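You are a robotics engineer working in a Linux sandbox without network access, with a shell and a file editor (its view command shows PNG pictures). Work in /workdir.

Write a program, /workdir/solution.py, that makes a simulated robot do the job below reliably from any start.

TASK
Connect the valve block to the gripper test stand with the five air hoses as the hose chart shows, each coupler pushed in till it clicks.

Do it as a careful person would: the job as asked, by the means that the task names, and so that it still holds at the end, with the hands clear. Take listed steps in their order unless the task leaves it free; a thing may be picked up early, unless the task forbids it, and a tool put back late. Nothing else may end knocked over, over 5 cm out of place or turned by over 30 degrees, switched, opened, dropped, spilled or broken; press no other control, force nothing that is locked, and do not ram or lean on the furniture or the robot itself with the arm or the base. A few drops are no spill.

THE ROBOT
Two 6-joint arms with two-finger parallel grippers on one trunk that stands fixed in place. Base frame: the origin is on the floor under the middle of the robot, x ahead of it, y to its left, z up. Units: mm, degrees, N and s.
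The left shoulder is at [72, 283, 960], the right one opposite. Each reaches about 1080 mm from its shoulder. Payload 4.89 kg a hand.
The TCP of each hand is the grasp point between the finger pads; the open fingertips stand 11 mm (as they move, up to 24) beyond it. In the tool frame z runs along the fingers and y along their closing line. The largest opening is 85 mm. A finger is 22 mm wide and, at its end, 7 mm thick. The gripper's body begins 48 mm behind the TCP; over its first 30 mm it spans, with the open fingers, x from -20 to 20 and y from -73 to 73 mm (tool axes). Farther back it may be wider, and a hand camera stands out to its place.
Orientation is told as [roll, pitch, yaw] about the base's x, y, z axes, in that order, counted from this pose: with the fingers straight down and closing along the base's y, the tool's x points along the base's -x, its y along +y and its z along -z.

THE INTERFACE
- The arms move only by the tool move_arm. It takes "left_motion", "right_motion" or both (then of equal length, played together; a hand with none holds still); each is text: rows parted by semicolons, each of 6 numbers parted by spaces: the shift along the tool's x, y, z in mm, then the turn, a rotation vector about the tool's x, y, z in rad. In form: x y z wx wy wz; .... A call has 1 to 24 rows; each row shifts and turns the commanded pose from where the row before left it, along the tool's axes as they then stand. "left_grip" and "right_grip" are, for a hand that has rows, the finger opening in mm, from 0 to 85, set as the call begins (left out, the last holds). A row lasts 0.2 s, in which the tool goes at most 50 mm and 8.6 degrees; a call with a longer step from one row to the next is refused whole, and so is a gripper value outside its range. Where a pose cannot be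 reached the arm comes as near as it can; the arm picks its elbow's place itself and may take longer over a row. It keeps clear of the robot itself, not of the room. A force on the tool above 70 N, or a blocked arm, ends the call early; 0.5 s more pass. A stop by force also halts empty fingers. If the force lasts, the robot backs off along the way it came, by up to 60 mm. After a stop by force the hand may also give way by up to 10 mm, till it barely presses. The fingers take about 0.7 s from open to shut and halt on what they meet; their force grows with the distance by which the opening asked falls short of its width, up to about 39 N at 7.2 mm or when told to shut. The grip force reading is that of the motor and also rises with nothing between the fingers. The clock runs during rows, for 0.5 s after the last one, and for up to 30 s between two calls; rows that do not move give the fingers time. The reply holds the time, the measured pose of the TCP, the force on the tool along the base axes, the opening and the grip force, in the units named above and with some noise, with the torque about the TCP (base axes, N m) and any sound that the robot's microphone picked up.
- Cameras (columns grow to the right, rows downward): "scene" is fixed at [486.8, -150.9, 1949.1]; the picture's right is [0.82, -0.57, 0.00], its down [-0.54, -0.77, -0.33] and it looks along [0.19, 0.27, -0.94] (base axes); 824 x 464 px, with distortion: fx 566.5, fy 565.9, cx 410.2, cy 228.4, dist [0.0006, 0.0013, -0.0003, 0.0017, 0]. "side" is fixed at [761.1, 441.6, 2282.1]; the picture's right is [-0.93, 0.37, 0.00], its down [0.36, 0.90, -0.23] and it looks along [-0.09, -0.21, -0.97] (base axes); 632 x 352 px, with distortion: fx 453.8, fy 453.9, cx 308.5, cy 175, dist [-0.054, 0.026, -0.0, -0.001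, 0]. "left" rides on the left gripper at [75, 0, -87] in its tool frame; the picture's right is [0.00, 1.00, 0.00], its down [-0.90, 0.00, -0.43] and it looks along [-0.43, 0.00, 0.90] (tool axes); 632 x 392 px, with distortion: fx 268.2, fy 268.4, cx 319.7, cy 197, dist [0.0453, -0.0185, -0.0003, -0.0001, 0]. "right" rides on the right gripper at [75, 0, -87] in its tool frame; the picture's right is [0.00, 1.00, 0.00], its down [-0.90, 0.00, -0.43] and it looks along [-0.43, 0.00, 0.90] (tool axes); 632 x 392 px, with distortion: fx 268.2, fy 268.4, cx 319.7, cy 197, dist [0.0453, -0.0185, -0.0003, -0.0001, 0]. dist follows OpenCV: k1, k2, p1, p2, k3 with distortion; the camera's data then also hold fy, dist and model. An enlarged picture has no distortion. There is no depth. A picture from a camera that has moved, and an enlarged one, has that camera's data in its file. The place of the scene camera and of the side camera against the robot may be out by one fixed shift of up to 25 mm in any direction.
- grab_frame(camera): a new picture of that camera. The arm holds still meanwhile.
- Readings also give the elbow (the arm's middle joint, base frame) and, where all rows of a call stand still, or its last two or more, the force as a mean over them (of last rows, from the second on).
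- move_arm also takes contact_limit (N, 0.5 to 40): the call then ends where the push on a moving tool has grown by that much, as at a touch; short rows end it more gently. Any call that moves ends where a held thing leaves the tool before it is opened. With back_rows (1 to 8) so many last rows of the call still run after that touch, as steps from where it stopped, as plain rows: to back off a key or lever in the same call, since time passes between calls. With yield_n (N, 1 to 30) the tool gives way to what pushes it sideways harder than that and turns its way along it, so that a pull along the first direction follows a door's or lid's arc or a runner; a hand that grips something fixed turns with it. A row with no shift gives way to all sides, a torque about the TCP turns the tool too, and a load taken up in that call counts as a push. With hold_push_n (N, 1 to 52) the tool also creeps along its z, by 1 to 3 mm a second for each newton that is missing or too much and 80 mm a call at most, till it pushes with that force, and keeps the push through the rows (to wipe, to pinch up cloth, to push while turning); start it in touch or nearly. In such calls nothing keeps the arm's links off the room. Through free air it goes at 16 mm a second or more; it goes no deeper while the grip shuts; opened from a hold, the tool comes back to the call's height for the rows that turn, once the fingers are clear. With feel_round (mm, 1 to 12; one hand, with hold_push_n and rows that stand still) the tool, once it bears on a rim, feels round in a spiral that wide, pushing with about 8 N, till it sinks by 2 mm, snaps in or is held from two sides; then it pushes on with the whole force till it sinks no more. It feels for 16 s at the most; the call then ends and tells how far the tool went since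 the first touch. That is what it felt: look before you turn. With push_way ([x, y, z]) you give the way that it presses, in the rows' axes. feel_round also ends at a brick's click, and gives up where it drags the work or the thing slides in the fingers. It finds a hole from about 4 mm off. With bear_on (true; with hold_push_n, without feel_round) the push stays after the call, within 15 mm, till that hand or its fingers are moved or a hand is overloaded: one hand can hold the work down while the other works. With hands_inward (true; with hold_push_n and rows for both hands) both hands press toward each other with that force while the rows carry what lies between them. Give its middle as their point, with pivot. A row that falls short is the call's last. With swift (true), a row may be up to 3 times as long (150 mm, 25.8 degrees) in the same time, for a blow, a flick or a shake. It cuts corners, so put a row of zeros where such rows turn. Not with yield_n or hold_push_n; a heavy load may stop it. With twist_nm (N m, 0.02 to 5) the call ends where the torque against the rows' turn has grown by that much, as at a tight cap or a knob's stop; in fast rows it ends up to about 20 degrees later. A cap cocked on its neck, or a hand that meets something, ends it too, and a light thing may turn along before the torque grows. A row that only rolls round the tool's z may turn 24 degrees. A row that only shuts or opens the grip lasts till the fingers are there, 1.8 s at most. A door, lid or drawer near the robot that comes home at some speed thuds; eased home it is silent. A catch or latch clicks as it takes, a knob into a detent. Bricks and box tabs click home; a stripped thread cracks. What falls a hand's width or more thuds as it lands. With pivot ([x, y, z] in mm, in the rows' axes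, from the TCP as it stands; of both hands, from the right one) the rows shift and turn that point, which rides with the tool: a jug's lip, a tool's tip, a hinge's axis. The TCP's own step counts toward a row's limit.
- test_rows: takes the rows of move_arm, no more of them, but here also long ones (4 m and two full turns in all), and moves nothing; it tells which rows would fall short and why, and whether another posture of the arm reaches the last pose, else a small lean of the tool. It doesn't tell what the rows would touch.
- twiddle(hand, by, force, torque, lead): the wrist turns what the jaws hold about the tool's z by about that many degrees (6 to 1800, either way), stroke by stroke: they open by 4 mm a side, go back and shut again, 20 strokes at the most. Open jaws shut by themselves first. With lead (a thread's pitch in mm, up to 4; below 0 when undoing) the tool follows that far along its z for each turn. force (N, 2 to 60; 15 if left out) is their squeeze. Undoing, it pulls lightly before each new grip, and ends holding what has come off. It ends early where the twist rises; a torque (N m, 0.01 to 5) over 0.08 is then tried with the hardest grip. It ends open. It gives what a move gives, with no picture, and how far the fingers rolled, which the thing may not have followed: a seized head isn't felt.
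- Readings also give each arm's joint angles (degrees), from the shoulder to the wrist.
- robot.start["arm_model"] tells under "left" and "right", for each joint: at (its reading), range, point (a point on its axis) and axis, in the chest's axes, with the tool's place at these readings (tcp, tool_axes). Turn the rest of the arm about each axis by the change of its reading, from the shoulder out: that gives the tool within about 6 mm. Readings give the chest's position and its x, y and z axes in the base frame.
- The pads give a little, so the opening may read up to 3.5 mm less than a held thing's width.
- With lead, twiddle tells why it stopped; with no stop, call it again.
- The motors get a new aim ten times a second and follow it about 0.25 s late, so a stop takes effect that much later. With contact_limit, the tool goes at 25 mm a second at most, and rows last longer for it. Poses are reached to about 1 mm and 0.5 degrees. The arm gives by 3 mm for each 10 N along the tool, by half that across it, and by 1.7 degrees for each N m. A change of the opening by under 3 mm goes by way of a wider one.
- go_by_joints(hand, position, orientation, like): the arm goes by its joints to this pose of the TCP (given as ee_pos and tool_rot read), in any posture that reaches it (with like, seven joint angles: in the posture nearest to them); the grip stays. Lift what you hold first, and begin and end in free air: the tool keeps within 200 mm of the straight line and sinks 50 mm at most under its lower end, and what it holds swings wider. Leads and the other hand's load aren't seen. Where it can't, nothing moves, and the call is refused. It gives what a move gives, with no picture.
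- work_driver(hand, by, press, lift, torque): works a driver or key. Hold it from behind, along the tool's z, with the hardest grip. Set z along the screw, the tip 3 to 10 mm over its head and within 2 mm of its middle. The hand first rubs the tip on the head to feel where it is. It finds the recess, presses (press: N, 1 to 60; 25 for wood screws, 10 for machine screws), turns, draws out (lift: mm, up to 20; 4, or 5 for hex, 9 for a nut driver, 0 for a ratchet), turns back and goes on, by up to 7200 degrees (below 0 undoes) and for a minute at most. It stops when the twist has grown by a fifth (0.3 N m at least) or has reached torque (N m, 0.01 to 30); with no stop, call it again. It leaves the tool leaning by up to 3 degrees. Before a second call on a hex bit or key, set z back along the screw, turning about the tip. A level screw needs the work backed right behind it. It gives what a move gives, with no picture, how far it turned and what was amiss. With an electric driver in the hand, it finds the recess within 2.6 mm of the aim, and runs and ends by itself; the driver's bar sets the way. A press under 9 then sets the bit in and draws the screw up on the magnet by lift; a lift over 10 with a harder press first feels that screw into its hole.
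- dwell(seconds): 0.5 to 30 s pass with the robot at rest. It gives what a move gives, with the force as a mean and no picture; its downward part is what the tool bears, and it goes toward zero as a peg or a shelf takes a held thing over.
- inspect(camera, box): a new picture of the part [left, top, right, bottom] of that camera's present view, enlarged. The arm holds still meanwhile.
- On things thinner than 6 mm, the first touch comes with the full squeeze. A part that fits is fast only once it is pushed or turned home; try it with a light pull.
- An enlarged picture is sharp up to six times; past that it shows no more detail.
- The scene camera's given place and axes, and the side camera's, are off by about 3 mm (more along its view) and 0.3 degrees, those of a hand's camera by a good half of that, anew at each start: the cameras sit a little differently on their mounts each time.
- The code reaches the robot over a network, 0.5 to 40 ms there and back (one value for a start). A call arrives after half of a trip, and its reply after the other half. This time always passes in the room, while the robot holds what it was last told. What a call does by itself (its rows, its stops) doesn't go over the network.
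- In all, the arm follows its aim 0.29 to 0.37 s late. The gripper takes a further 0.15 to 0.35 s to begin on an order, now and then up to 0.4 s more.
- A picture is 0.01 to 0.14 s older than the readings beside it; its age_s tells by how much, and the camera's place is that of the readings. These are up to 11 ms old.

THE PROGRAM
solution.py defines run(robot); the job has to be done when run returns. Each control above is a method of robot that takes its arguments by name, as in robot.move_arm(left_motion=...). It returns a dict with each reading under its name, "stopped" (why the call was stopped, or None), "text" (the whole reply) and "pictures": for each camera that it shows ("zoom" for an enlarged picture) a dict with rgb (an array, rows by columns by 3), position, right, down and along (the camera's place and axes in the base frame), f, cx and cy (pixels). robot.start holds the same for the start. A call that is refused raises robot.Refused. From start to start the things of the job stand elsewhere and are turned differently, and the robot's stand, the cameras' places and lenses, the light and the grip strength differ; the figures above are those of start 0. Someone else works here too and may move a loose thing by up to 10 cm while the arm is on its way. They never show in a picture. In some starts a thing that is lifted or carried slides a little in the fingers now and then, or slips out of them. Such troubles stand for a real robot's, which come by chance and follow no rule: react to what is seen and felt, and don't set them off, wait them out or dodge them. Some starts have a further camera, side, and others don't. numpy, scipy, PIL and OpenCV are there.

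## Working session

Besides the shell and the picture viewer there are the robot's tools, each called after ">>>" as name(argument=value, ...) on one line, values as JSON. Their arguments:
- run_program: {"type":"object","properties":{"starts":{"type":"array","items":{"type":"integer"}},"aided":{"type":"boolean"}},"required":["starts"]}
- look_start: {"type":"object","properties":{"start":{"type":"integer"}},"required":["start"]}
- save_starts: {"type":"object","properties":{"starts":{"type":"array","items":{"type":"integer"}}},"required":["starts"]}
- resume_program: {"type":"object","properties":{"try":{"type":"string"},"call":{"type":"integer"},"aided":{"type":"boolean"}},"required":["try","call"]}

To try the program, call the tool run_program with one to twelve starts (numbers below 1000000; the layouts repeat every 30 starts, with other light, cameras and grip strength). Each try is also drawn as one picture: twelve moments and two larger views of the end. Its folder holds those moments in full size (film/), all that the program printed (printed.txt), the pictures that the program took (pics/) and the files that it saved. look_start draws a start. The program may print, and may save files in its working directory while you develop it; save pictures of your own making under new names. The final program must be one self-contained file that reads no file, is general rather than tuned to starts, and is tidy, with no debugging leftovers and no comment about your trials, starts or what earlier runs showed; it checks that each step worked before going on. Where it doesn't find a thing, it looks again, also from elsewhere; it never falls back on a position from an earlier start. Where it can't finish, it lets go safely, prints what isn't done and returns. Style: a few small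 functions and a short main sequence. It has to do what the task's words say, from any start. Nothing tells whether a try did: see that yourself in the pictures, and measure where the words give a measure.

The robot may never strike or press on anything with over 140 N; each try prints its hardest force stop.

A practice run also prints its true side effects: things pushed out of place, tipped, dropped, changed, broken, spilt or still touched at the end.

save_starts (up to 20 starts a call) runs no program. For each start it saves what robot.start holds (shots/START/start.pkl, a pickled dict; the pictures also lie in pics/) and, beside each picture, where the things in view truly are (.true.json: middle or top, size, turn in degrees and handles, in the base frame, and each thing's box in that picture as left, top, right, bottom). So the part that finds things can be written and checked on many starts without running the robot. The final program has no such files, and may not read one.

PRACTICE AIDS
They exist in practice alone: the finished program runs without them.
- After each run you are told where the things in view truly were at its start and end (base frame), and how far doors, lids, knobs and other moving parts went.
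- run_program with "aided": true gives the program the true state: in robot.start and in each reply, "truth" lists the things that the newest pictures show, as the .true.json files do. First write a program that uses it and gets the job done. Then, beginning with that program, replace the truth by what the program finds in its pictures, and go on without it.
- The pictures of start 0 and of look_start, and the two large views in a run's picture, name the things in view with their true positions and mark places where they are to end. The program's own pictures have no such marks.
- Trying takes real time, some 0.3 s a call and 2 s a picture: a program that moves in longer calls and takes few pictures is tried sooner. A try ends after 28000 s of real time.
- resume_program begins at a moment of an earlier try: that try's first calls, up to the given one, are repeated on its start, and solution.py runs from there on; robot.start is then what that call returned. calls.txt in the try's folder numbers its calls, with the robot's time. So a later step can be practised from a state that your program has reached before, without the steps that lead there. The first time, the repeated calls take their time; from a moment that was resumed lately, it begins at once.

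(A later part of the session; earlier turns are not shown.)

>>> run_program(starts=[510,511,512,513,514,515,516,517,518,520,522,523])

```text
start 510: the program ran to its end; ended at 872 s after 377 calls; force stops 0; side effects: none; picture: runs/037_start510/film.png
truly, at the start (base frame, mm): green air hose middle [738.0, 338.0, 863.0]; green coupler middle [830.0, 435.0, 866.0], turned -59.0 degrees; green coupler middle [867.0, 373.0, 866.0], turned -59.0 degrees; red air hose middle [678.0, 174.0, 863.0]; red coupler middle [794.0, 240.0, 866.0], turned -74.0 degrees; red coupler middle [810.0, 171.0, 866.0], turned -83.0 degrees; black air hose middle [667.0, 88.0, 864.0]; black coupler middle [799.0, 99.0, 866.0], turned -99.0 degrees; black coupler middle [786.0, 28.0, 866.0], turned -103.0 degrees; blue air hose middle [549.0, -38.0, 862.0]; blue coupler middle [672.0, 13.0, 866.0], turned -83.0 degrees; blue coupler middle [681.0, -58.0, 866.0], turned -83.0 degrees; yellow air hose middle [761.0, -315.0, 863.0]; yellow coupler middle [865.0, -231.0, 866.0], turned -67.0 degrees; yellow coupler middle [893.0, -298.0, 866.0], turned -67.0 degrees
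truly, at the end (base frame, mm): green air hose middle [730.0, 15.0, 891.0]; green coupler middle [832.0, 170.0, 910.0], turned -90.0 degrees; green coupler middle [832.0, -140.0, 910.0], turned -90.0 degrees; red air hose middle [734.0, 122.0, 887.0]; red coupler middle [832.0, 290.0, 909.0], turned -91.0 degrees; red coupler middle [832.0, -20.0, 910.0], turned -90.0 degrees; black air hose middle [720.0, 61.0, 883.0]; black coupler middle [832.0, 130.0, 910.0], turned -90.0 degrees; black coupler middle [832.0, -60.0, 910.0], turned -90.0 degrees; blue air hose middle [716.0, 134.0, 885.0]; blue coupler middle [832.0, 250.0, 910.0], turned -90.0 degrees; blue coupler middle [832.0, 20.0, 910.0], turned -90.0 degrees; yellow air hose middle [730.0, 53.0, 890.0]; yellow coupler middle [832.0, 210.0, 910.0], turned -90.0 degrees; yellow coupler middle [832.0, -100.0, 910.0], turned -90.0 degrees
All five hoses are connected as the chart shows.

start 511: the program ran to its end; ended at 788 s after 356 calls; force stops 0; side effects: none; picture: runs/037_start511/film.png
truly, at the start (base frame, mm): green air hose middle [660.0, 475.0, 863.0]; green coupler middle [791.0, 498.0, 866.0], turned -96.0 degrees; green coupler middle [783.0, 426.0, 866.0], turned -96.0 degrees; red air hose middle [626.0, 230.0, 863.0]; red coupler middle [749.0, 282.0, 866.0], turned -83.0 degrees; red coupler middle [758.0, 210.0, 866.0], turned -83.0 degrees; black air hose middle [665.0, 110.0, 863.0]; black coupler middle [793.0, 144.0, 866.0], turned -91.0 degrees; black coupler middle [793.0, 72.0, 866.0], turned -91.0 degrees; blue air hose middle [620.0, -62.0, 863.0]; blue coupler middle [731.0, 12.0, 866.0], turned -72.0 degrees; blue coupler middle [753.0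, -57.0, 866.0], turned -72.0 degrees; yellow air hose middle [658.0, -233.0, 863.0]; yellow coupler middle [745.0, -133.0, 866.0], turned -57.0 degrees; yellow coupler middle [785.0, -193.0, 866.0], turned -57.0 degrees
truly, at the end (base frame, mm): green air hose middle [730.0, 66.0, 891.0]; green coupler middle [832.0, 220.0, 910.0], turned -90.0 degrees; green coupler middle [832.0, -90.0, 910.0], turned -90.0 degrees; red air hose middle [732.0, 185.0, 885.0]; red coupler middle [832.0, 340.0, 910.0], turned -90.0 degrees; red coupler middle [832.0, 30.0, 910.0], turned -91.0 degrees; black air hose middle [713.0, 89.0, 880.0]; black coupler middle [832.0, 180.0, 909.0], turned -89.0 degrees; black coupler middle [832.0, -10.0, 910.0], turned -91.0 degrees; blue air hose middle [716.0, 185.0, 884.0]; blue coupler middle [832.0, 300.0, 910.0], turned -90.0 degrees; blue coupler middle [832.0, 70.0, 910.0], turned -90.0 degrees; yellow air hose middle [730.0, 104.0, 890.0]; yellow coupler middle [832.0, 260.0, 910.0], turned -90.0 degrees; yellow coupler middle [832.0, -50.0, 910.0], turned -90.0 degrees
All five hoses are connected as the chart shows.

start 512: the program ran to its end; ended at 793 s after 352 calls; force stops 0; side effects: none; picture: runs/037_start512/film.png
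truly, at the start (base frame, mm): green air hose middle [568.0, 445.0, 863.0]; green coupler middle [701.0, 455.0, 866.0], turned -102.0 degrees; green coupler middle [686.0, 384.0, 866.0], turned -102.0 degrees; red air hose middle [567.0, 256.0, 863.0]; red coupler middle [695.0, 287.0, 866.0], turned -89.0 degrees; red coupler middle [695.0, 221.0, 866.0], turned -93.0 degrees; black air hose middle [586.0, 153.0, 863.0]; black coupler middle [717.0, 177.0, 866.0], turned -88.0 degrees; black coupler middle [709.0, 108.0, 866.0], turned -97.0 degrees; blue air hose middle [539.0, -6.0, 863.0]; blue coupler middle [671.0, 8.0, 866.0], turned -100.0 degrees; blue coupler middle [658.0, -63.0, 866.0], turned -100.0 degrees; yellow air hose middle [498.0, -210.0, 862.0]; yellow coupler middle [612.0, -141.0, 866.0], turned -74.0 degrees; yellow coupler middle [632.0, -210.0, 866.0], turned -74.0 degrees
truly, at the end (base frame, mm): green air hose middle [680.0, 66.0, 891.0]; green coupler middle [782.0, 220.0, 910.0], turned -90.0 degrees; green coupler middle [782.0, -90.0, 910.0], turned -91.0 degrees; red air hose middle [681.0, 184.0, 887.0]; red coupler middle [782.0, 340.0, 910.0], turned -90.0 degrees; red coupler middle [782.0, 30.0, 910.0], turned -90.0 degrees; black air hose middle [664.0, 99.0, 882.0]; black coupler middle [782.0, 180.0, 910.0], turned -90.0 degrees; black coupler middle [782.0, -10.0, 910.0], turned -90.0 degrees; blue air hose middle [666.0, 184.0, 885.0]; blue coupler middle [782.0, 300.0, 910.0], turned -90.0 degrees; blue coupler middle [782.0, 70.0, 910.0], turned -90.0 degrees; yellow air hose middle [680.0, 103.0, 891.0]; yellow coupler middle [782.0, 260.0, 910.0], turned -90.0 degrees; yellow coupler middle [782.0, -50.0,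 910.0], turned -90.0 degrees; beige lamp supply middle [690.0, -430.0, 1015.0], turned -90.0 degrees
All five hoses are connected as the chart shows.

start 513: the program ran to its end; ended at 866 s after 391 calls; force stops 0; side effects: none; picture: runs/037_start513/film.png
truly, at the start (base frame, mm): green air hose middle [572.0, 310.0, 863.0]; green coupler middle [668.0, 403.0, 866.0], turned -62.0 degrees; green coupler middle [702.0, 339.0, 866.0], turned -62.0 degrees; red air hose middle [658.0, 183.0, 863.0]; red coupler middle [762.0, 265.0, 866.0], turned -67.0 degrees; red coupler middle [790.0, 199.0, 866.0], turned -67.0 degrees; black air hose middle [628.0, 73.0, 863.0]; black coupler middle [755.0, 111.0, 866.0], turned -89.0 degrees; black coupler middle [757.0, 39.0, 866.0], turned -89.0 degrees; blue air hose middle [619.0, -128.0, 863.0]; blue coupler middle [735.0, -64.0, 866.0], turned -77.0 degrees; blue coupler middle [751.0, -134.0, 866.0], turned -77.0 degrees; yellow air hose middle [556.0, -289.0, 863.0]; yellow coupler middle [650.0, -195.0, 866.0], turned -60.0 degrees; yellow coupler middle [686.0, -257.0, 866.0], turned -60.0 degrees
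truly, at the end (base frame, mm): green air hose middle [730.0, 16.0, 890.0]; green coupler middle [832.0, 170.0, 910.0], turned -90.0 degrees; green coupler middle [832.0, -140.0, 910.0], turned -90.0 degrees; red air hose middle [732.0, 135.0, 887.0]; red coupler middle [832.0, 290.0, 910.0], turned -90.0 degrees; red coupler middle [832.0, -20.0, 910.0], turned -90.0 degrees; black air hose middle [713.0, 41.0, 881.0]; black coupler middle [832.0, 130.0, 910.0], turned -90.0 degrees; black coupler middle [832.0, -60.0, 910.0], turned -90.0 degrees; blue air hose middle [717.0, 135.0, 884.0]; blue coupler middle [832.0, 250.0, 910.0], turned -90.0 degrees; blue coupler middle [832.0, 20.0, 910.0], turned -90.0 degrees; yellow air hose middle [730.0, 54.0, 890.0]; yellow coupler middle [832.0, 210.0, 910.0], turned -90.0 degrees; yellow coupler middle [832.0, -100.0, 910.0], turned -90.0 degrees
All five hoses are connected as the chart shows.

start 514: the program ran to its end; ended at 785 s after 349 calls; force stops 0; side effects: none; picture: runs/037_start514/film.png
truly, at the start (base frame, mm): green air hose middle [630.0, 370.0, 863.0]; green coupler middle [742.0, 442.0, 866.0], turned -73.0 degrees; green coupler middle [763.0, 373.0, 866.0], turned -73.0 degrees; red air hose middle [658.0, 221.0, 863.0]; red coupler middle [790.0, 233.0, 866.0], turned -100.0 degrees; red coupler middle [778.0, 162.0, 866.0], turned -100.0 degrees; black air hose middle [680.0, 74.0, 863.0]; black coupler middle [813.0, 67.0, 866.0], turned -109.0 degrees; black coupler middle [790.0, -1.0, 866.0], turned -109.0 degrees; blue air hose middle [670.0, -98.0, 863.0]; blue coupler middle [798.0, -62.0, 866.0], turned -90.0 degrees; blue coupler middle [798.0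, -134.0, 866.0], turned -90.0 degrees; yellow air hose middle [547.0, -262.0, 862.0]; yellow coupler middle [669.0, -210.0, 866.0], turned -82.0 degrees; yellow coupler middle [679.0, -281.0, 866.0], turned -82.0 degrees
truly, at the end (base frame, mm): green air hose middle [730.0, 16.0, 892.0]; green coupler middle [832.0, 170.0, 910.0], turned -90.0 degrees; green coupler middle [832.0, -140.0, 910.0], turned -90.0 degrees; red air hose middle [731.0, 135.0, 887.0]; red coupler middle [832.0, 290.0, 910.0], turned -90.0 degrees; red coupler middle [832.0, -20.0, 910.0], turned -91.0 degrees; black air hose middle [714.0, 48.0, 882.0]; black coupler middle [832.0, 130.0, 910.0], turned -90.0 degrees; black coupler middle [832.0, -60.0, 910.0], turned -90.0 degrees; blue air hose middle [716.0, 134.0, 885.0]; blue coupler middle [832.0, 250.0, 910.0], turned -90.0 degrees; blue coupler middle [832.0, 20.0, 910.0], turned -90.0 degrees; yellow air hose middle [730.0, 53.0, 891.0]; yellow coupler middle [832.0, 210.0, 910.0], turned -90.0 degrees; yellow coupler middle [832.0, -100.0, 910.0], turned -90.0 degrees
All five hoses are connected as the chart shows.

start 515: the program ran to its end; ended at 753 s after 343 calls; force stops 0; side effects: none; picture: runs/037_start515/film.png
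truly, at the start (base frame, mm): green air hose middle [707.0, 370.0, 863.0]; green coupler middle [819.0, 442.0, 866.0], turned -73.0 degrees; green coupler middle [840.0, 373.0, 866.0], turned -73.0 degrees; red air hose middle [658.0, 201.0, 863.0]; red coupler middle [790.0, 220.0, 866.0], turned -97.0 degrees; red coupler middle [780.0, 148.0, 866.0], turned -97.0 degrees; black air hose middle [650.0, 16.0, 863.0]; black coupler middle [762.0, 88.0, 866.0], turned -73.0 degrees; black coupler middle [783.0, 20.0, 866.0], turned -73.0 degrees; blue air hose middle [621.0, -103.0, 863.0]; blue coupler middle [754.0, -72.0, 866.0], turned -92.0 degrees; blue coupler middle [744.0, -144.0, 866.0], turned -89.0 degrees; yellow air hose middle [545.0, -191.0, 862.0]; yellow coupler middle [677.0, -160.0, 866.0], turned -91.0 degrees; yellow coupler middle [669.0, -224.0, 866.0], turned -90.0 degrees
truly, at the end (base frame, mm): green air hose middle [730.0, 16.0, 892.0]; green coupler middle [832.0, 170.0, 910.0], turned -90.0 degrees; green coupler middle [832.0, -140.0, 910.0], turned -90.0 degrees; red air hose middle [732.0, 135.0, 887.0]; red coupler middle [832.0, 290.0, 910.0], turned -90.0 degrees; red coupler middle [832.0, -20.0, 910.0], turned -90.0 degrees; black air hose middle [713.0, 43.0, 882.0]; black coupler middle [832.0, 130.0, 910.0], turned -90.0 degrees; black coupler middle [832.0, -60.0, 910.0], turned -90.0 degrees; blue air hose middle [716.0, 134.0, 884.0]; blue coupler middle [832.0, 250.0, 910.0], turned -90.0 degrees; blue coupler middle [832.0, 20.0, 910.0], turned -90.0 degrees; yellow air hose middle [730.0, 53.0, 891.0]; yellow coupler middle [832.0, 210.0, 910.0], turned -90.0 degrees; yellow coupler middle [832.0, -100.0,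 910.0], turned -90.0 degrees
All five hoses are connected as the chart shows.

start 516: the program ran to its end; ended at 941 s after 422 calls; force stops 0; side effects: none; picture: runs/037_start516/film.png
truly, at the start (base frame, mm): green air hose middle [547.0, 497.0, 863.0]; green coupler middle [672.0, 452.0, 866.0], turned -125.0 degrees; green coupler middle [631.0, 393.0, 866.0], turned -125.0 degrees; red air hose middle [573.0, 263.0, 863.0]; red coupler middle [697.0, 309.0, 866.0], turned -89.0 degrees; red coupler middle [704.0, 237.0, 866.0], turned -85.0 degrees; black air hose middle [477.0, 266.0, 862.0]; black coupler middle [604.0, 257.0, 866.0], turned -112.0 degrees; black coupler middle [590.0, 191.0, 866.0], turned -105.0 degrees; blue air hose middle [551.0, 51.0, 863.0]; blue coupler middle [683.0, 35.0, 866.0], turned -113.0 degrees; blue coupler middle [655.0, -31.0, 866.0], turned -113.0 degrees; yellow air hose middle [675.0, -218.0, 863.0]; yellow coupler middle [795.0, -161.0, 866.0], turned -80.0 degrees; yellow coupler middle [807.0, -232.0, 866.0], turned -80.0 degrees; beige lamp supply middle [690.0, -430.0, 1015.0], turned -90.0 degrees
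truly, at the end (base frame, mm): green air hose middle [680.0, 66.0, 891.0]; green coupler middle [782.0, 220.0, 910.0], turned -90.0 degrees; green coupler middle [782.0, -90.0, 910.0], turned -90.0 degrees; red air hose middle [681.0, 184.0, 887.0]; red coupler middle [782.0, 340.0, 910.0], turned -90.0 degrees; red coupler middle [782.0, 30.0, 910.0], turned -90.0 degrees; black air hose middle [664.0, 99.0, 882.0]; black coupler middle [782.0, 180.0, 910.0], turned -89.0 degrees; black coupler middle [782.0, -10.0, 910.0], turned -90.0 degrees; blue air hose middle [667.0, 182.0, 885.0]; blue coupler middle [782.0, 300.0, 910.0], turned -90.0 degrees; blue coupler middle [782.0, 70.0, 910.0], turned -90.0 degrees; yellow air hose middle [680.0, 103.0, 891.0]; yellow coupler middle [782.0, 260.0, 910.0], turned -90.0 degrees; yellow coupler middle [782.0, -50.0, 910.0], turned -90.0 degrees
All five hoses are connected as the chart shows.

start 517: the program ran to its end; ended at 758 s after 357 calls; force stops 0; side effects: none; picture: runs/037_start517/film.png
truly, at the start (base frame, mm): green air hose middle [574.0, 414.0, 863.0]; green coupler middle [687.0, 485.0, 866.0], turned -73.0 degrees; green coupler middle [708.0, 416.0, 866.0], turned -73.0 degrees; red air hose middle [630.0, 188.0, 864.0]; red coupler middle [749.0, 247.0, 866.0], turned -83.0 degrees; red coupler middle [763.0, 178.0, 866.0], turned -79.0 degrees; black air hose middle [670.0, 179.0, 863.0]; black coupler middle [804.0, 212.0, 866.0], turned -93.0 degrees; black coupler middle [790.0, 139.0, 866.0], turned -84.0 degrees; blue air hose middle [515.0, 68.0, 860.0]; blue coupler middle [646.0, 86.0, 866.0], turned -98.0 degrees; blue coupler middle [636.0, 15.0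, 866.0], turned -98.0 degrees; yellow air hose middle [552.0, -122.0, 863.0]; yellow coupler middle [660.0, -45.0, 866.0], turned -70.0 degrees; yellow coupler middle [685.0, -112.0, 866.0], turned -70.0 degrees
truly, at the end (base frame, mm): green air hose middle [731.0, 122.0, 891.0]; green coupler middle [832.0, 270.0, 910.0], turned -90.0 degrees; green coupler middle [832.0, -40.0, 910.0], turned -90.0 degrees; red air hose middle [738.0, 214.0, 890.0]; red coupler middle [832.0, 389.0, 910.0], turned -88.0 degrees; red coupler middle [832.0, 80.0, 910.0], turned -90.0 degrees; black air hose middle [716.0, 154.0, 882.0]; black coupler middle [832.0, 230.0, 910.0], turned -90.0 degrees; black coupler middle [832.0, 40.0, 910.0], turned -90.0 degrees; blue air hose middle [716.0, 234.0, 886.0]; blue coupler middle [832.0, 350.0, 910.0], turned -90.0 degrees; blue coupler middle [832.0, 120.0, 910.0], turned -90.0 degrees; yellow air hose middle [731.0, 148.0, 892.0]; yellow coupler middle [832.0, 310.0, 910.0], turned -90.0 degrees; yellow coupler middle [832.0, 0.0, 910.0], turned -90.0 degrees
All five hoses are connected as the chart shows.

start 518: the program ran to its end; ended at 1280 s after 575 calls; force stops 0; side effects: none; picture: runs/037_start518/film.png
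truly, at the start (base frame, mm): green air hose middle [711.0, 308.0, 863.0]; green coupler middle [809.0, 398.0, 866.0], turned -63.0 degrees; green coupler middle [841.0, 334.0, 866.0], turned -63.0 degrees; red air hose middle [671.0, 315.0, 865.0]; red coupler middle [800.0, 281.0, 866.0], turned -117.0 degrees; red coupler middle [764.0, 217.0, 866.0], turned -122.0 degrees; black air hose middle [670.0, 67.0, 863.0]; black coupler middle [799.0, 101.0, 866.0], turned -91.0 degrees; black coupler middle [798.0, 29.0, 866.0], turned -91.0 degrees; blue air hose middle [563.0, -108.0, 863.0]; blue coupler middle [665.0, -23.0, 866.0], turned -66.0 degrees; blue coupler middle [696.0, -89.0, 866.0], turned -66.0 degrees; yellow air hose middle [698.0, -117.0, 863.0]; yellow coupler middle [825.0, -157.0, 866.0], turned -122.0 degrees; yellow coupler middle [786.0, -218.0, 866.0], turned -122.0 degrees
truly, at the end (base frame, mm): green air hose middle [730.0, 15.0, 890.0]; green coupler middle [832.0, 170.0, 910.0], turned -89.0 degrees; green coupler middle [832.0, -140.0, 910.0], turned -90.0 degrees; red air hose middle [732.0, 134.0, 886.0]; red coupler middle [832.0, 290.0, 910.0], turned -89.0 degrees; red coupler middle [832.0, -20.0, 910.0], turned -90.0 degrees; black air hose middle [714.0, 43.0, 880.0]; black coupler middle [832.0, 130.0, 910.0], turned -90.0 degrees; black coupler middle [832.0, -60.0, 910.0], turned -90.0 degrees; blue air hose middle [716.0, 134.0, 884.0]; blue coupler middle [832.0, 250.0, 910.0], turned -90.0 degrees; blue coupler middle [832.0, 20.0, 910.0], turned -90.0 degrees; yellow air hose middle [731.0, 50.0, 887.0]; yellow coupler middle [832.0, 210.0, 910.0], turned -89.0 degrees; yellow coupler middle [832.0, -100.0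, 910.0], turned -90.0 degrees
All five hoses are connected as the chart shows.

start 520: the program ran to its end; ended at 909 s after 408 calls; force stops 0; side effects: none; picture: runs/037_start520/film.png
truly, at the start (base frame, mm): green air hose middle [710.0, 429.0, 863.0]; green coupler middle [843.0, 418.0, 866.0], turned -110.0 degrees; green coupler middle [818.0, 351.0, 866.0], turned -110.0 degrees; red air hose middle [592.0, 211.0, 864.0]; red coupler middle [699.0, 291.0, 866.0], turned -69.0 degrees; red coupler middle [725.0, 224.0, 866.0], turned -69.0 degrees; black air hose middle [601.0, 132.0, 863.0]; black coupler middle [729.0, 93.0, 866.0], turned -123.0 degrees; black coupler middle [689.0, 33.0, 866.0], turned -123.0 degrees; blue air hose middle [556.0, -131.0, 863.0]; blue coupler middle [655.0, -42.0, 866.0], turned -64.0 degrees; blue coupler middle [687.0, -107.0, 866.0], turned -64.0 degrees; yellow air hose middle [642.0, -138.0, 867.0]; yellow coupler middle [771.0, -170.0, 866.0], turned -121.0 degrees; yellow coupler middle [733.0, -232.0, 866.0], turned -121.0 degrees
truly, at the end (base frame, mm): green air hose middle [680.0, 16.0, 891.0]; green coupler middle [782.0, 170.0, 910.0], turned -90.0 degrees; green coupler middle [782.0, -140.0, 910.0], turned -90.0 degrees; red air hose middle [682.0, 134.0, 886.0]; red coupler middle [782.0, 290.0, 910.0], turned -89.0 degrees; red coupler middle [782.0, -20.0, 910.0], turned -90.0 degrees; black air hose middle [663.0, 36.0, 881.0]; black coupler middle [782.0, 130.0, 910.0], turned -90.0 degrees; black coupler middle [782.0, -60.0, 910.0], turned -90.0 degrees; blue air hose middle [666.0, 133.0, 885.0]; blue coupler middle [782.0, 250.0, 910.0], turned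 -90.0 degrees; blue coupler middle [782.0, 20.0, 910.0], turned -90.0 degrees; yellow air hose middle [680.0, 53.0, 890.0]; yellow coupler middle [782.0, 210.0, 910.0], turned -89.0 degrees; yellow coupler middle [781.0, -100.0, 910.0], turned -90.0 degrees; beige lamp supply middle [690.0, -480.0, 1015.0], turned -90.0 degrees
All five hoses are connected as the chart shows.

start 522: the program ran to its end; ended at 808 s after 358 calls; force stops 0; side effects: none; picture: runs/037_start522/film.png
truly, at the start (base frame, mm): green air hose middle [696.0, 348.0, 863.0]; green coupler middle [825.0, 379.0, 866.0], turned -92.0 degrees; green coupler middle [822.0, 307.0, 866.0], turned -92.0 degrees; red air hose middle [636.0, 213.0, 865.0]; red coupler middle [755.0, 276.0, 866.0], turned -77.0 degrees; red coupler middle [767.0, 205.0, 866.0], turned -80.0 degrees; black air hose middle [646.0, 159.0, 863.0]; black coupler middle [775.0, 128.0, 866.0], turned -118.0 degrees; black coupler middle [740.0, 65.0, 866.0], turned -119.0 degrees; blue air hose middle [637.0, -102.0, 863.0]; blue coupler middle [760.0, -35.0, 866.0], turned -71.0 degrees; blue coupler middle [761.0, -108.0, 866.0], turned -78.0 degrees; yellow air hose middle [683.0, -209.0, 863.0]; yellow coupler middle [816.0, -193.0, 866.0], turned -98.0 degrees; yellow coupler middle [804.0, -266.0, 866.0], turned -101.0 degrees; beige lamp supply middle [740.0, -480.0, 1015.0], turned -90.0 degrees
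truly, at the end (base frame, mm): green air hose middle [730.0, 16.0, 890.0]; green coupler middle [832.0, 170.0, 910.0], turned -90.0 degrees; green coupler middle [831.0, -141.0, 909.0], turned -88.0 degrees; red air hose middle [731.0, 135.0, 886.0]; red coupler middle [832.0, 290.0, 910.0], turned -89.0 degrees; red coupler middle [832.0, -20.0, 909.0], turned -90.0 degrees; black air hose middle [713.0, 36.0, 881.0]; black coupler middle [832.0, 130.0, 910.0], turned -90.0 degrees; black coupler middle [832.0, -60.0, 910.0], turned -90.0 degrees; blue air hose middle [716.0, 134.0, 884.0]; blue coupler middle [832.0, 250.0, 910.0], turned -90.0 degrees; blue coupler middle [832.0, 20.0, 910.0], turned -90.0 degrees; yellow air hose middle [730.0, 53.0, 889.0]; yellow coupler middle [832.0, 210.0, 909.0], turned -90.0 degrees; yellow coupler middle [832.0, -100.0, 910.0], turned -90.0 degrees
All five hoses are connected as the chart shows.

start 523: the program ran to its end; ended at 788 s after 354 calls; force stops 0; side effects: none; picture: runs/037_start523/film.png
truly, at the start (base frame, mm): green air hose middle [755.0, 510.0, 863.0]; green coupler middle [888.0, 502.0, 866.0], turned -109.0 degrees; green coupler middle [864.0, 434.0, 866.0], turned -109.0 degrees; red air hose middle [621.0, 290.0, 863.0]; red coupler middle [754.0, 282.0, 866.0], turned -109.0 degrees; red coupler middle [731.0, 214.0, 866.0], turned -109.0 degrees; black air hose middle [651.0, 183.0, 863.0]; black coupler middle [792.0, 152.0, 866.0], turned -109.0 degrees; black coupler middle [739.0, 98.0, 866.0], turned -119.0 degrees; blue air hose middle [647.0, 59.0, 863.0]; blue coupler middle [777.0, 28.0, 866.0], turned -110.0 degrees; blue coupler middle [740.0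, -32.0, 866.0], turned -122.0 degrees; yellow air hose middle [679.0, -106.0, 863.0]; yellow coupler middle [812.0, -115.0, 866.0], turned -110.0 degrees; yellow coupler middle [788.0, -183.0, 866.0], turned -110.0 degrees
truly, at the end (base frame, mm): green air hose middle [730.0, 66.0, 891.0]; green coupler middle [832.0, 220.0, 910.0], turned -90.0 degrees; green coupler middle [832.0, -90.0, 910.0], turned -90.0 degrees; red air hose middle [733.0, 186.0, 885.0]; red coupler middle [832.0, 340.0, 910.0], turned -90.0 degrees; red coupler middle [832.0, 30.0, 910.0], turned -90.0 degrees; black air hose middle [721.0, 114.0, 881.0]; black coupler middle [832.0, 180.0, 910.0], turned -90.0 degrees; black coupler middle [832.0, -10.0, 910.0], turned -90.0 degrees; blue air hose middle [730.0, 164.0, 890.0]; blue coupler middle [832.0, 300.0, 910.0], turned -88.0 degrees; blue coupler middle [832.0, 70.0, 910.0], turned -90.0 degrees; yellow air hose middle [733.0, 109.0, 887.0]; yellow coupler middle [832.0, 260.0, 910.0], turned -89.0 degrees; yellow coupler middle [832.0, -50.0, 910.0], turned -90.0 degrees
All five hoses are connected as the chart shows.
```

>>> run_program(starts=[525,526,527,528,529,530,533,519,521,524,531,532])

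```text
start 525: the program ran to its end; ended at 1112 s after 493 calls; force stops 0; side effects: none; picture: runs/038_start525/film.png
truly, at the start (base frame, mm): green air hose middle [757.0, 370.0, 863.0]; green coupler middle [852.0, 461.0, 866.0], turned -63.0 degrees; green coupler middle [884.0, 397.0, 866.0], turned -63.0 degrees; red air hose middle [662.0, 343.0, 863.0]; red coupler middle [794.0, 359.0, 866.0], turned -99.0 degrees; red coupler middle [783.0, 288.0, 866.0], turned -99.0 degrees; black air hose middle [600.0, 48.0, 863.0]; black coupler middle [704.0, 131.0, 866.0], turned -67.0 degrees; black coupler middle [732.0, 65.0, 866.0], turned -67.0 degrees; blue air hose middle [602.0, -172.0, 863.0]; blue coupler middle [682.0, -67.0, 866.0], turned -53.0 degrees; blue coupler middle [725.0, -124.0, 866.0], turned -53.0 degrees; yellow air hose middle [756.0, -257.0, 863.0]; yellow coupler middle [889.0, -244.0, 866.0], turned -100.0 degrees; yellow coupler middle [876.0, -315.0, 866.0], turned -100.0 degrees
truly, at the end (base frame, mm): green air hose middle [751.0, 24.0, 902.0]; green coupler middle [832.0, 170.0, 910.0], turned -90.0 degrees; green coupler middle [832.0, -140.0, 910.0], turned 89.0 degrees; red air hose middle [761.0, 102.0, 896.0]; red coupler middle [832.0, 290.0, 910.0], turned -89.0 degrees; red coupler middle [832.0, -20.0, 910.0], turned -90.0 degrees; black air hose middle [713.0, 39.0, 881.0]; black coupler middle [832.0, 130.0, 910.0], turned -90.0 degrees; black coupler middle [832.0, -60.0, 910.0], turned -90.0 degrees; blue air hose middle [735.0, 95.0, 902.0]; blue coupler middle [832.0, 250.0, 910.0], turned -90.0 degrees; blue coupler middle [832.0, 20.0, 910.0], turned -90.0 degrees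; yellow air hose middle [731.0, 54.0, 886.0]; yellow coupler middle [832.0, 210.0, 910.0], turned -90.0 degrees; yellow coupler middle [832.0, -100.0, 910.0], turned -91.0 degrees
All five hoses are connected as the chart shows.

start 526: the program ran to its end; ended at 961 s after 436 calls; force stops 0; side effects: none; picture: runs/038_start526/film.png
truly, at the start (base frame, mm): green air hose middle [463.0, 230.0, 860.0]; green coupler middle [573.0, 304.0, 866.0], turned -71.0 degrees; green coupler middle [596.0, 236.0, 866.0], turned -74.0 degrees; red air hose middle [590.0, 173.0, 863.0]; red coupler middle [712.0, 225.0, 866.0], turned -82.0 degrees; red coupler middle [722.0, 154.0, 866.0], turned -82.0 degrees; black air hose middle [557.0, 45.0, 863.0]; black coupler middle [671.0, 113.0, 866.0], turned -74.0 degrees; black coupler middle [690.0, 44.0, 866.0], turned -74.0 degrees; blue air hose middle [521.0, -73.0, 863.0]; blue coupler middle [636.0, -32.0, 866.0], turned -90.0 degrees; blue coupler middle [661.0, -100.0, 866.0], turned -92.0 degrees; yellow air hose middle [623.0, -295.0, 863.0]; yellow coupler middle [747.0, -247.0, 866.0], turned -85.0 degrees; yellow coupler middle [754.0, -319.0, 866.0], turned -85.0 degrees
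truly, at the end (base frame, mm): green air hose middle [681.0, 16.0, 890.0]; green coupler middle [782.0, 170.0, 910.0], turned -90.0 degrees; green coupler middle [782.0, -140.0, 910.0], turned -91.0 degrees; red air hose middle [682.0, 135.0, 886.0]; red coupler middle [782.0, 290.0, 910.0], turned -90.0 degrees; red coupler middle [782.0, -20.0, 910.0], turned -91.0 degrees; black air hose middle [670.0, 61.0, 881.0]; black coupler middle [781.0, 130.0, 910.0], turned -91.0 degrees; black coupler middle [782.0, -60.0, 910.0], turned -91.0 degrees; blue air hose middle [666.0, 136.0, 884.0]; blue coupler middle [781.0, 250.0, 910.0], turned -90.0 degrees; blue coupler middle [782.0, 20.0, 910.0], turned -90.0 degrees; yellow air hose middle [681.0, 60.0, 890.0]; yellow coupler middle [782.0, 210.0, 910.0], turned -90.0 degrees; yellow coupler middle [782.0, -100.0, 910.0], turned -91.0 degrees; beige lamp supply middle [690.0, -480.0, 1015.0], turned -90.0 degrees
All five hoses are connected as the chart shows.

start 527: the program ran to its end; ended at 817 s after 363 calls; force stops 0; side effects: none; picture: runs/038_start527/film.png
truly, at the start (base frame, mm): green air hose middle [576.0, 294.0, 863.0]; green coupler middle [655.0, 401.0, 866.0], turned -52.0 degrees; green coupler middle [699.0, 344.0, 866.0], turned -52.0 degrees; red air hose middle [515.0, 147.0, 863.0]; red coupler middle [610.0, 240.0, 866.0], turned -61.0 degrees; red coupler middle [644.0, 177.0, 866.0], turned -61.0 degrees; black air hose middle [599.0, 2.0, 863.0]; black coupler middle [686.0, 102.0, 866.0], turned -58.0 degrees; black coupler middle [725.0, 42.0, 866.0], turned -58.0 degrees; blue air hose middle [539.0, -56.0, 864.0]; blue coupler middle [669.0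, -30.0, 866.0], turned -91.0 degrees; blue coupler middle [665.0, -102.0, 866.0], turned -96.0 degrees; yellow air hose middle [521.0, -229.0, 863.0]; yellow coupler middle [624.0, -146.0, 866.0], turned -67.0 degrees; yellow coupler middle [653.0, -212.0, 866.0], turned -67.0 degrees
truly, at the end (base frame, mm): green air hose middle [630.0, 16.0, 891.0]; green coupler middle [732.0, 170.0, 910.0], turned -90.0 degrees; green coupler middle [732.0, -140.0, 910.0], turned -90.0 degrees; red air hose middle [632.0, 135.0, 886.0]; red coupler middle [732.0, 290.0, 910.0], turned -90.0 degrees; red coupler middle [732.0, -20.0, 910.0], turned -90.0 degrees; black air hose middle [614.0, 46.0, 880.0]; black coupler middle [732.0, 130.0, 909.0], turned -89.0 degrees; black coupler middle [732.0, -60.0, 910.0], turned -90.0 degrees; blue air hose middle [616.0, 135.0, 884.0]; blue coupler middle [732.0, 250.0, 910.0], turned -90.0 degrees; blue coupler middle [732.0, 20.0, 910.0], turned -90.0 degrees; yellow air hose middle [630.0, 53.0, 890.0]; yellow coupler middle [732.0, 210.0, 910.0], turned -90.0 degrees; yellow coupler middle [732.0, -100.0, 910.0], turned -90.0 degrees; beige lamp supply middle [640.0, -480.0, 1015.0], turned -90.0 degrees
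All five hoses are connected as the chart shows.

start 528: the program ran to its end; ended at 816 s after 373 calls; force stops 0; side effects: none; picture: runs/038_start528/film.png
truly, at the start (base frame, mm): green air hose middle [609.0, 495.0, 863.0]; green coupler middle [741.0, 511.0, 866.0], turned -99.0 degrees; green coupler middle [730.0, 439.0, 866.0], turned -99.0 degrees; red air hose middle [599.0, 385.0, 863.0]; red coupler middle [729.0, 357.0, 866.0], turned -118.0 degrees; red coupler middle [696.0, 293.0, 866.0], turned -118.0 degrees; black air hose middle [535.0, 160.0, 863.0]; black coupler middle [664.0, 195.0, 866.0], turned -91.0 degrees; black coupler middle [663.0, 123.0, 866.0], turned -91.0 degrees; blue air hose middle [535.0, -36.0, 863.0]; blue coupler middle [630.0, 58.0, 866.0], turned -61.0 degrees; blue coupler middle [665.0, -5.0, 866.0], turned -61.0 degrees; yellow air hose middle [624.0, -258.0, 863.0]; yellow coupler middle [742.0, -197.0, 866.0], turned -78.0 degrees; yellow coupler middle [757.0, -267.0, 866.0], turned -78.0 degrees
truly, at the end (base frame, mm): green air hose middle [680.0, 66.0, 892.0]; green coupler middle [782.0, 220.0, 910.0], turned -90.0 degrees; green coupler middle [782.0, -90.0, 910.0], turned -90.0 degrees; red air hose middle [681.0, 184.0, 887.0]; red coupler middle [782.0, 340.0, 910.0], turned -90.0 degrees; red coupler middle [782.0, 30.0, 910.0], turned -91.0 degrees; black air hose middle [664.0, 97.0, 882.0]; black coupler middle [782.0, 180.0, 910.0], turned -90.0 degrees; black coupler middle [782.0, -10.0, 910.0], turned -90.0 degrees; blue air hose middle [666.0, 184.0, 885.0]; blue coupler middle [782.0, 300.0, 910.0], turned -90.0 degrees; blue coupler middle [782.0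, 70.0, 910.0], turned -90.0 degrees; yellow air hose middle [680.0, 103.0, 890.0]; yellow coupler middle [782.0, 260.0, 910.0], turned -90.0 degrees; yellow coupler middle [782.0, -50.0, 910.0], turned -90.0 degrees
All five hoses are connected as the chart shows.

start 529: the program ran to its end; ended at 877 s after 388 calls; force stops 0; side effects: none; picture: runs/038_start529/film.png
truly, at the start (base frame, mm): green air hose middle [672.0, 595.0, 859.0]; green coupler middle [798.0, 550.0, 866.0], turned -126.0 degrees; green coupler middle [756.0, 491.0, 866.0], turned -126.0 degrees; red air hose middle [526.0, 246.0, 863.0]; red coupler middle [615.0, 344.0, 866.0], turned -58.0 degrees; red coupler middle [653.0, 283.0, 866.0], turned -58.0 degrees; black air hose middle [517.0, 106.0, 864.0]; black coupler middle [633.0, 176.0, 866.0], turned -72.0 degrees; black coupler middle [647.0, 109.0, 866.0], turned -74.0 degrees; blue air hose middle [486.0, 30.0, 863.0]; blue coupler middle [612.0, 54.0, 866.0], turned -95.0 degrees; blue coupler middle [615.0, -10.0, 866.0], turned -93.0 degrees; yellow air hose middle [668.0, -129.0, 863.0]; yellow coupler middle [798.0, -159.0, 866.0], turned -119.0 degrees; yellow coupler middle [763.0, -222.0, 866.0], turned -119.0 degrees
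truly, at the end (base frame, mm): green air hose middle [630.0, 116.0, 891.0]; green coupler middle [732.0, 270.0, 910.0], turned -90.0 degrees; green coupler middle [732.0, -40.0, 910.0], turned -90.0 degrees; red air hose middle [632.0, 235.0, 887.0]; red coupler middle [732.0, 390.0, 910.0], turned -90.0 degrees; red coupler middle [732.0, 80.0, 910.0], turned -90.0 degrees; black air hose middle [613.0, 140.0, 881.0]; black coupler middle [732.0, 230.0, 910.0], turned -90.0 degrees; black coupler middle [732.0, 40.0, 910.0], turned -91.0 degrees; blue air hose middle [616.0, 236.0, 885.0]; blue coupler middle [732.0, 350.0, 910.0], turned -90.0 degrees; blue coupler middle [732.0, 120.0, 910.0], turned -91.0 degrees; yellow air hose middle [631.0, 150.0, 890.0]; yellow coupler middle [732.0, 310.0, 910.0], turned -90.0 degrees; yellow coupler middle [731.0, 0.0, 911.0], turned -91.0 degrees; beige lamp supply middle [640.0, -380.0, 1015.0], turned -90.0 degrees
All five hoses are connected as the chart shows.

start 530: the program ran to its end; ended at 1051 s after 474 calls; force stops 0; side effects: none; picture: runs/038_start530/film.png
truly, at the start (base frame, mm): green air hose middle [700.0, 313.0, 864.0]; green coupler middle [791.0, 409.0, 866.0], turned -58.0 degrees; green coupler middle [828.0, 348.0, 866.0], turned -63.0 degrees; red air hose middle [663.0, 226.0, 863.0]; red coupler middle [793.0, 261.0, 866.0], turned -91.0 degrees; red coupler middle [789.0, 192.0, 866.0], turned -87.0 degrees; black air hose middle [594.0, 148.0, 864.0]; black coupler middle [707.0, 220.0, 866.0], turned -75.0 degrees; black coupler middle [727.0, 149.0, 866.0], turned -74.0 degrees; blue air hose middle [640.0, -28.0, 863.0]; blue coupler middle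 [772.0, -12.0, 866.0], turned -99.0 degrees; blue coupler middle [761.0, -83.0, 866.0], turned -99.0 degrees; yellow air hose middle [606.0, -257.0, 863.0]; yellow coupler middle [724.0, -195.0, 866.0], turned -78.0 degrees; yellow coupler middle [739.0, -266.0, 866.0], turned -78.0 degrees
truly, at the end (base frame, mm): green air hose middle [729.0, 24.0, 910.0]; green coupler middle [832.0, 170.0, 910.0], turned -90.0 degrees; green coupler middle [832.0, -140.0, 910.0], turned -90.0 degrees; red air hose middle [731.0, 136.0, 890.0]; red coupler middle [832.0, 290.0, 910.0], turned -90.0 degrees; red coupler middle [832.0, -20.0, 910.0], turned -90.0 degrees; black air hose middle [725.0, 43.0, 890.0]; black coupler middle [831.0, 129.0, 909.0], turned -88.0 degrees; black coupler middle [832.0, -60.0, 910.0], turned -90.0 degrees; blue air hose middle [729.0, 97.0, 896.0]; blue coupler middle [831.0, 250.0, 911.0], turned -89.0 degrees; blue coupler middle [832.0, 20.0, 910.0], turned -90.0 degrees; yellow air hose middle [730.0, 51.0, 893.0]; yellow coupler middle [832.0, 210.0, 910.0], turned -89.0 degrees; yellow coupler middle [832.0, -100.0, 910.0], turned -90.0 degrees
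All five hoses are connected as the chart shows.

start 533: the program ran to its end; ended at 1016 s after 470 calls; force stops 0; side effects: none; picture: runs/038_start533/film.png
truly, at the start (base frame, mm): green air hose middle [623.0, 354.0, 864.0]; green coupler middle [750.0, 395.0, 866.0], turned -87.0 degrees; green coupler middle [752.0, 323.0, 866.0], turned -89.0 degrees; red air hose middle [653.0, 256.0, 864.0]; red coupler middle [784.0, 270.0, 866.0], turned -96.0 degrees; red coupler middle [774.0, 198.0, 866.0], turned -100.0 degrees; black air hose middle [564.0, 145.0, 863.0]; black coupler middle [697.0, 139.0, 866.0], turned -108.0 degrees; black coupler middle [675.0, 71.0, 866.0], turned -108.0 degrees; blue air hose middle [680.0, -20.0, 863.0]; blue coupler middle [782.0, 64.0, 866.0], turned -66.0 degrees; blue coupler middle [812.0, -1.0, 866.0], turned -66.0 degrees; yellow air hose middle [649.0, -144.0, 863.0]; yellow coupler middle [783.0, -162.0, 866.0], turned -115.0 degrees; yellow coupler middle [752.0, -227.0, 866.0], turned -115.0 degrees
truly, at the end (base frame, mm): green air hose middle [730.0, 16.0, 891.0]; green coupler middle [832.0, 170.0, 910.0], turned -90.0 degrees; green coupler middle [832.0, -140.0, 910.0], turned -90.0 degrees; red air hose middle [731.0, 133.0, 889.0]; red coupler middle [832.0, 290.0, 909.0], turned -90.0 degrees; red coupler middle [832.0, -20.0, 910.0], turned -90.0 degrees; black air hose middle [713.0, 40.0, 882.0]; black coupler middle [832.0, 130.0, 910.0], turned -90.0 degrees; black coupler middle [832.0, -60.0, 910.0], turned -90.0 degrees; blue air hose middle [720.0, 120.0, 882.0]; blue coupler middle [832.0, 250.0, 910.0], turned -89.0 degrees; blue coupler middle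 [832.0, 20.0, 910.0], turned -90.0 degrees; yellow air hose middle [730.0, 55.0, 889.0]; yellow coupler middle [832.0, 210.0, 910.0], turned -90.0 degrees; yellow coupler middle [832.0, -100.0, 910.0], turned -91.0 degrees
All five hoses are connected as the chart shows.

start 519: the program ran to its end; ended at 940 s after 424 calls; force stops 0; side effects: none; picture: runs/038_start519/film.png
truly, at the start (base frame, mm): green air hose middle [709.0, 412.0, 863.0]; green coupler middle [836.0, 452.0, 866.0], turned -88.0 degrees; green coupler middle [838.0, 380.0, 866.0], turned -88.0 degrees; red air hose middle [623.0, 225.0, 863.0]; red coupler middle [742.0, 284.0, 866.0], turned -79.0 degrees; red coupler middle [756.0, 213.0, 866.0], turned -79.0 degrees; black air hose middle [675.0, 18.0, 863.0]; black coupler middle [800.0, 68.0, 866.0], turned -90.0 degrees; black coupler middle [800.0, -4.0, 866.0], turned -90.0 degrees; blue air hose middle [527.0, 0.0, 862.0]; blue coupler middle [640.0, 72.0, 866.0], turned -73.0 degrees; blue coupler middle [660.0, 3.0, 866.0], turned -73.0 degrees; yellow air hose middle [666.0, -273.0, 863.0]; yellow coupler middle [747.0, -168.0, 866.0], turned -53.0 degrees; yellow coupler middle [790.0, -225.0, 866.0], turned -53.0 degrees
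truly, at the end (base frame, mm): green air hose middle [730.0, 15.0, 890.0]; green coupler middle [832.0, 170.0, 910.0], turned -90.0 degrees; green coupler middle [832.0, -140.0, 910.0], turned -90.0 degrees; red air hose middle [732.0, 135.0, 885.0]; red coupler middle [832.0, 290.0, 910.0], turned -89.0 degrees; red coupler middle [832.0, -20.0, 910.0], turned -90.0 degrees; black air hose middle [718.0, 9.0, 880.0]; black coupler middle [831.0, 129.0, 910.0], turned -86.0 degrees; black coupler middle [832.0, -60.0, 909.0], turned -89.0 degrees; blue air hose middle [716.0, 134.0, 884.0]; blue coupler middle [832.0, 250.0, 910.0], turned -90.0 degrees; blue coupler middle [832.0, 20.0, 910.0], turned -90.0 degrees; yellow air hose middle [730.0, 54.0, 889.0]; yellow coupler middle [832.0, 210.0, 910.0], turned -90.0 degrees; yellow coupler middle [832.0, -100.0, 910.0], turned -90.0 degrees
All five hoses are connected as the chart shows.

start 521: the program ran to its end; ended at 769 s after 348 calls; force stops 0; side effects: none; picture: runs/038_start521/film.png
truly, at the start (base frame, mm): green air hose middle [617.0, 485.0, 863.0]; green coupler middle [745.0, 519.0, 866.0], turned -91.0 degrees; green coupler middle [744.0, 447.0, 866.0], turned -91.0 degrees; red air hose middle [664.0, 281.0, 863.0]; red coupler middle [777.0, 352.0, 866.0], turned -73.0 degrees; red coupler middle [797.0, 283.0, 866.0], turned -73.0 degrees; black air hose middle [626.0, 133.0, 863.0]; black coupler middle [747.0, 188.0, 866.0], turned -81.0 degrees; black coupler middle [758.0, 116.0, 866.0], turned -81.0 degrees; blue air hose middle [676.0, -29.0, 863.0]; blue coupler middle [765.0, 70.0, 866.0], turned -58.0 degrees; blue coupler middle [804.0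, 9.0, 866.0], turned -58.0 degrees; yellow air hose middle [524.0, -82.0, 861.0]; yellow coupler middle [657.0, -65.0, 866.0], turned -98.0 degrees; yellow coupler middle [645.0, -136.0, 866.0], turned -98.0 degrees; beige lamp supply middle [740.0, -380.0, 1015.0], turned -90.0 degrees
truly, at the end (base frame, mm): green air hose middle [729.0, 124.0, 905.0]; green coupler middle [832.0, 270.0, 910.0], turned -90.0 degrees; green coupler middle [832.0, -40.0, 910.0], turned -90.0 degrees; red air hose middle [732.0, 233.0, 889.0]; red coupler middle [832.0, 390.0, 910.0], turned -90.0 degrees; red coupler middle [832.0, 80.0, 910.0], turned -90.0 degrees; black air hose middle [727.0, 145.0, 890.0]; black coupler middle [832.0, 230.0, 910.0], turned -90.0 degrees; black coupler middle [832.0, 40.0, 910.0], turned -90.0 degrees; blue air hose middle [721.0, 211.0, 887.0]; blue coupler middle [832.0, 350.0, 910.0], turned -89.0 degrees; blue coupler middle [832.0, 120.0, 910.0], turned -91.0 degrees; yellow air hose middle [730.0, 152.0, 894.0]; yellow coupler middle [832.0, 310.0, 910.0], turned -90.0 degrees; yellow coupler middle [832.0, 0.0, 910.0], turned -90.0 degrees
All five hoses are connected as the chart shows.

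start 524: the program ran to its end; ended at 977 s after 418 calls; force stops 0; side effects: none; picture: runs/038_start524/film.png
truly, at the start (base frame, mm): green air hose middle [744.0, 387.0, 863.0]; green coupler middle [864.0, 444.0, 866.0], turned -80.0 degrees; green coupler middle [876.0, 373.0, 866.0], turned -80.0 degrees; red air hose middle [642.0, 176.0, 864.0]; red coupler middle [765.0, 223.0, 866.0], turned -84.0 degrees; red coupler middle [773.0, 152.0, 866.0], turned -84.0 degrees; black air hose middle [597.0, 131.0, 863.0]; black coupler middle [725.0, 98.0, 866.0], turned -120.0 degrees; black coupler middle [690.0, 35.0, 866.0], turned -119.0 degrees; blue air hose middle [675.0, -57.0, 863.0]; blue coupler middle [789.0, 12.0, 866.0], turned -74.0 degrees; blue coupler middle [808.0, -57.0, 866.0], turned -74.0 degrees; yellow air hose middle [562.0, -180.0, 863.0]; yellow coupler middle [693.0, -201.0, 866.0], turned -115.0 degrees; yellow coupler middle [663.0, -267.0, 866.0], turned -115.0 degrees
truly, at the end (base frame, mm): green air hose middle [731.0, 15.0, 889.0]; green coupler middle [831.0, 170.0, 911.0], turned -89.0 degrees; green coupler middle [832.0, -140.0, 910.0], turned -90.0 degrees; red air hose middle [753.0, 127.0, 889.0]; red coupler middle [832.0, 290.0, 910.0], turned -89.0 degrees; red coupler middle [832.0, -20.0, 910.0], turned 89.0 degrees; black air hose middle [751.0, 26.0, 886.0]; black coupler middle [831.0, 129.0, 910.0], turned -88.0 degrees; black coupler middle [832.0, -60.0, 910.0], turned -90.0 degrees; blue air hose middle [717.0, 135.0, 884.0]; blue coupler middle [832.0, 250.0, 910.0], turned -90.0 degrees; blue coupler middle [832.0, 20.0, 910.0], turned -90.0 degrees; yellow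 air hose middle [731.0, 53.0, 887.0]; yellow coupler middle [832.0, 210.0, 910.0], turned -90.0 degrees; yellow coupler middle [832.0, -100.0, 910.0], turned -90.0 degrees
All five hoses are connected as the chart shows.

start 531: the program ran to its end; ended at 736 s after 323 calls; force stops 0; side effects: none; picture: runs/038_start531/film.png
truly, at the start (base frame, mm): green air hose middle [600.0, 340.0, 863.0]; green coupler middle [690.0, 438.0, 866.0], turned -58.0 degrees; green coupler middle [728.0, 376.0, 866.0], turned -58.0 degrees; red air hose middle [541.0, 197.0, 863.0]; red coupler middle [671.0, 227.0, 866.0], turned -93.0 degrees; red coupler middle [668.0, 156.0, 866.0], turned -93.0 degrees; black air hose middle [557.0, 36.0, 863.0]; black coupler middle [689.0, 70.0, 866.0], turned -90.0 degrees; black coupler middle [679.0, 10.0, 866.0], turned -83.0 degrees; blue air hose middle [580.0, -48.0, 864.0]; blue coupler middle [711.0, -68.0, 866.0], turned -114.0 degrees; blue coupler middle [682.0, -133.0, 866.0], turned -116.0 degrees; yellow air hose middle [559.0, -272.0, 863.0]; yellow coupler middle [685.0, -230.0, 866.0], turned -87.0 degrees; yellow coupler middle [689.0, -302.0, 866.0], turned -87.0 degrees
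truly, at the end (base frame, mm): green air hose middle [684.0, 28.0, 890.0]; green coupler middle [782.0, 170.0, 910.0], turned -90.0 degrees; green coupler middle [782.0, -140.0, 910.0], turned -90.0 degrees; red air hose middle [684.0, 138.0, 884.0]; red coupler middle [782.0, 290.0, 910.0], turned -89.0 degrees; red coupler middle [782.0, -20.0, 910.0], turned -91.0 degrees; black air hose middle [702.0, 81.0, 891.0]; black coupler middle [782.0, 130.0, 910.0], turned -90.0 degrees; black coupler middle [782.0, -59.0, 910.0], turned -92.0 degrees; blue air hose middle [686.0, 105.0, 902.0]; blue coupler middle [781.0, 249.0, 910.0], turned 76.0 degrees; blue coupler middle [782.0, 20.0, 910.0], turned -90.0 degrees; yellow air hose middle [681.0, 56.0, 887.0]; yellow coupler middle [782.0, 210.0, 910.0], turned -90.0 degrees; yellow coupler middle [782.0, -100.0, 910.0], turned -90.0 degrees; beige lamp supply middle [690.0, -480.0, 1015.0], turned -90.0 degrees
All five hoses are connected as the chart shows.

start 532: the program ran to its end; ended at 985 s after 436 calls; force stops 0; side effects: none; picture: runs/038_start532/film.png
truly, at the start (base frame, mm): green air hose middle [667.0, 349.0, 864.0]; green coupler middle [772.0, 425.0, 866.0], turned -70.0 degrees; green coupler middle [802.0, 360.0, 866.0], turned -69.0 degrees; red air hose middle [613.0, 272.0, 863.0]; red coupler middle [744.0, 254.0, 866.0], turned -109.0 degrees; red coupler middle [718.0, 188.0, 866.0], turned -117.0 degrees; black air hose middle [601.0, 75.0, 863.0]; black coupler middle [733.0, 88.0, 866.0], turned -100.0 degrees; black coupler middle [721.0, 19.0, 866.0], turned -98.0 degrees; blue air hose middle [669.0, -40.0, 863.0]; blue coupler middle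 [789.0, 18.0, 866.0], turned -76.0 degrees; blue coupler middle [801.0, -52.0, 866.0], turned -80.0 degrees; yellow air hose middle [597.0, -269.0, 863.0]; yellow coupler middle [707.0, -194.0, 866.0], turned -71.0 degrees; yellow coupler middle [730.0, -262.0, 866.0], turned -71.0 degrees; beige lamp supply middle [740.0, -480.0, 1015.0], turned -90.0 degrees
truly, at the end (base frame, mm): green air hose middle [759.0, 28.0, 920.0]; green coupler middle [832.0, 170.0, 910.0], turned -90.0 degrees; green coupler middle [831.0, -139.0, 910.0], turned -100.0 degrees; red air hose middle [769.0, 96.0, 903.0]; red coupler middle [831.0, 288.0, 910.0], turned -84.0 degrees; red coupler middle [832.0, -20.0, 910.0], turned -90.0 degrees; black air hose middle [750.0, 21.0, 895.0]; black coupler middle [832.0, 130.0, 910.0], turned -90.0 degrees; black coupler middle [832.0, -60.0, 910.0], turned -90.0 degrees; blue air hose middle [766.0, 80.0, 906.0]; blue coupler middle [832.0, 249.0, 910.0], turned -89.0 degrees; blue coupler middle [832.0, 20.0, 910.0], turned -90.0 degrees; yellow air hose middle [748.0, 40.0, 893.0]; yellow coupler middle [832.0, 210.0, 910.0], turned -90.0 degrees; yellow coupler middle [832.0, -100.0, 910.0], turned -90.0 degrees
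All five hoses are connected as the chart shows.
```

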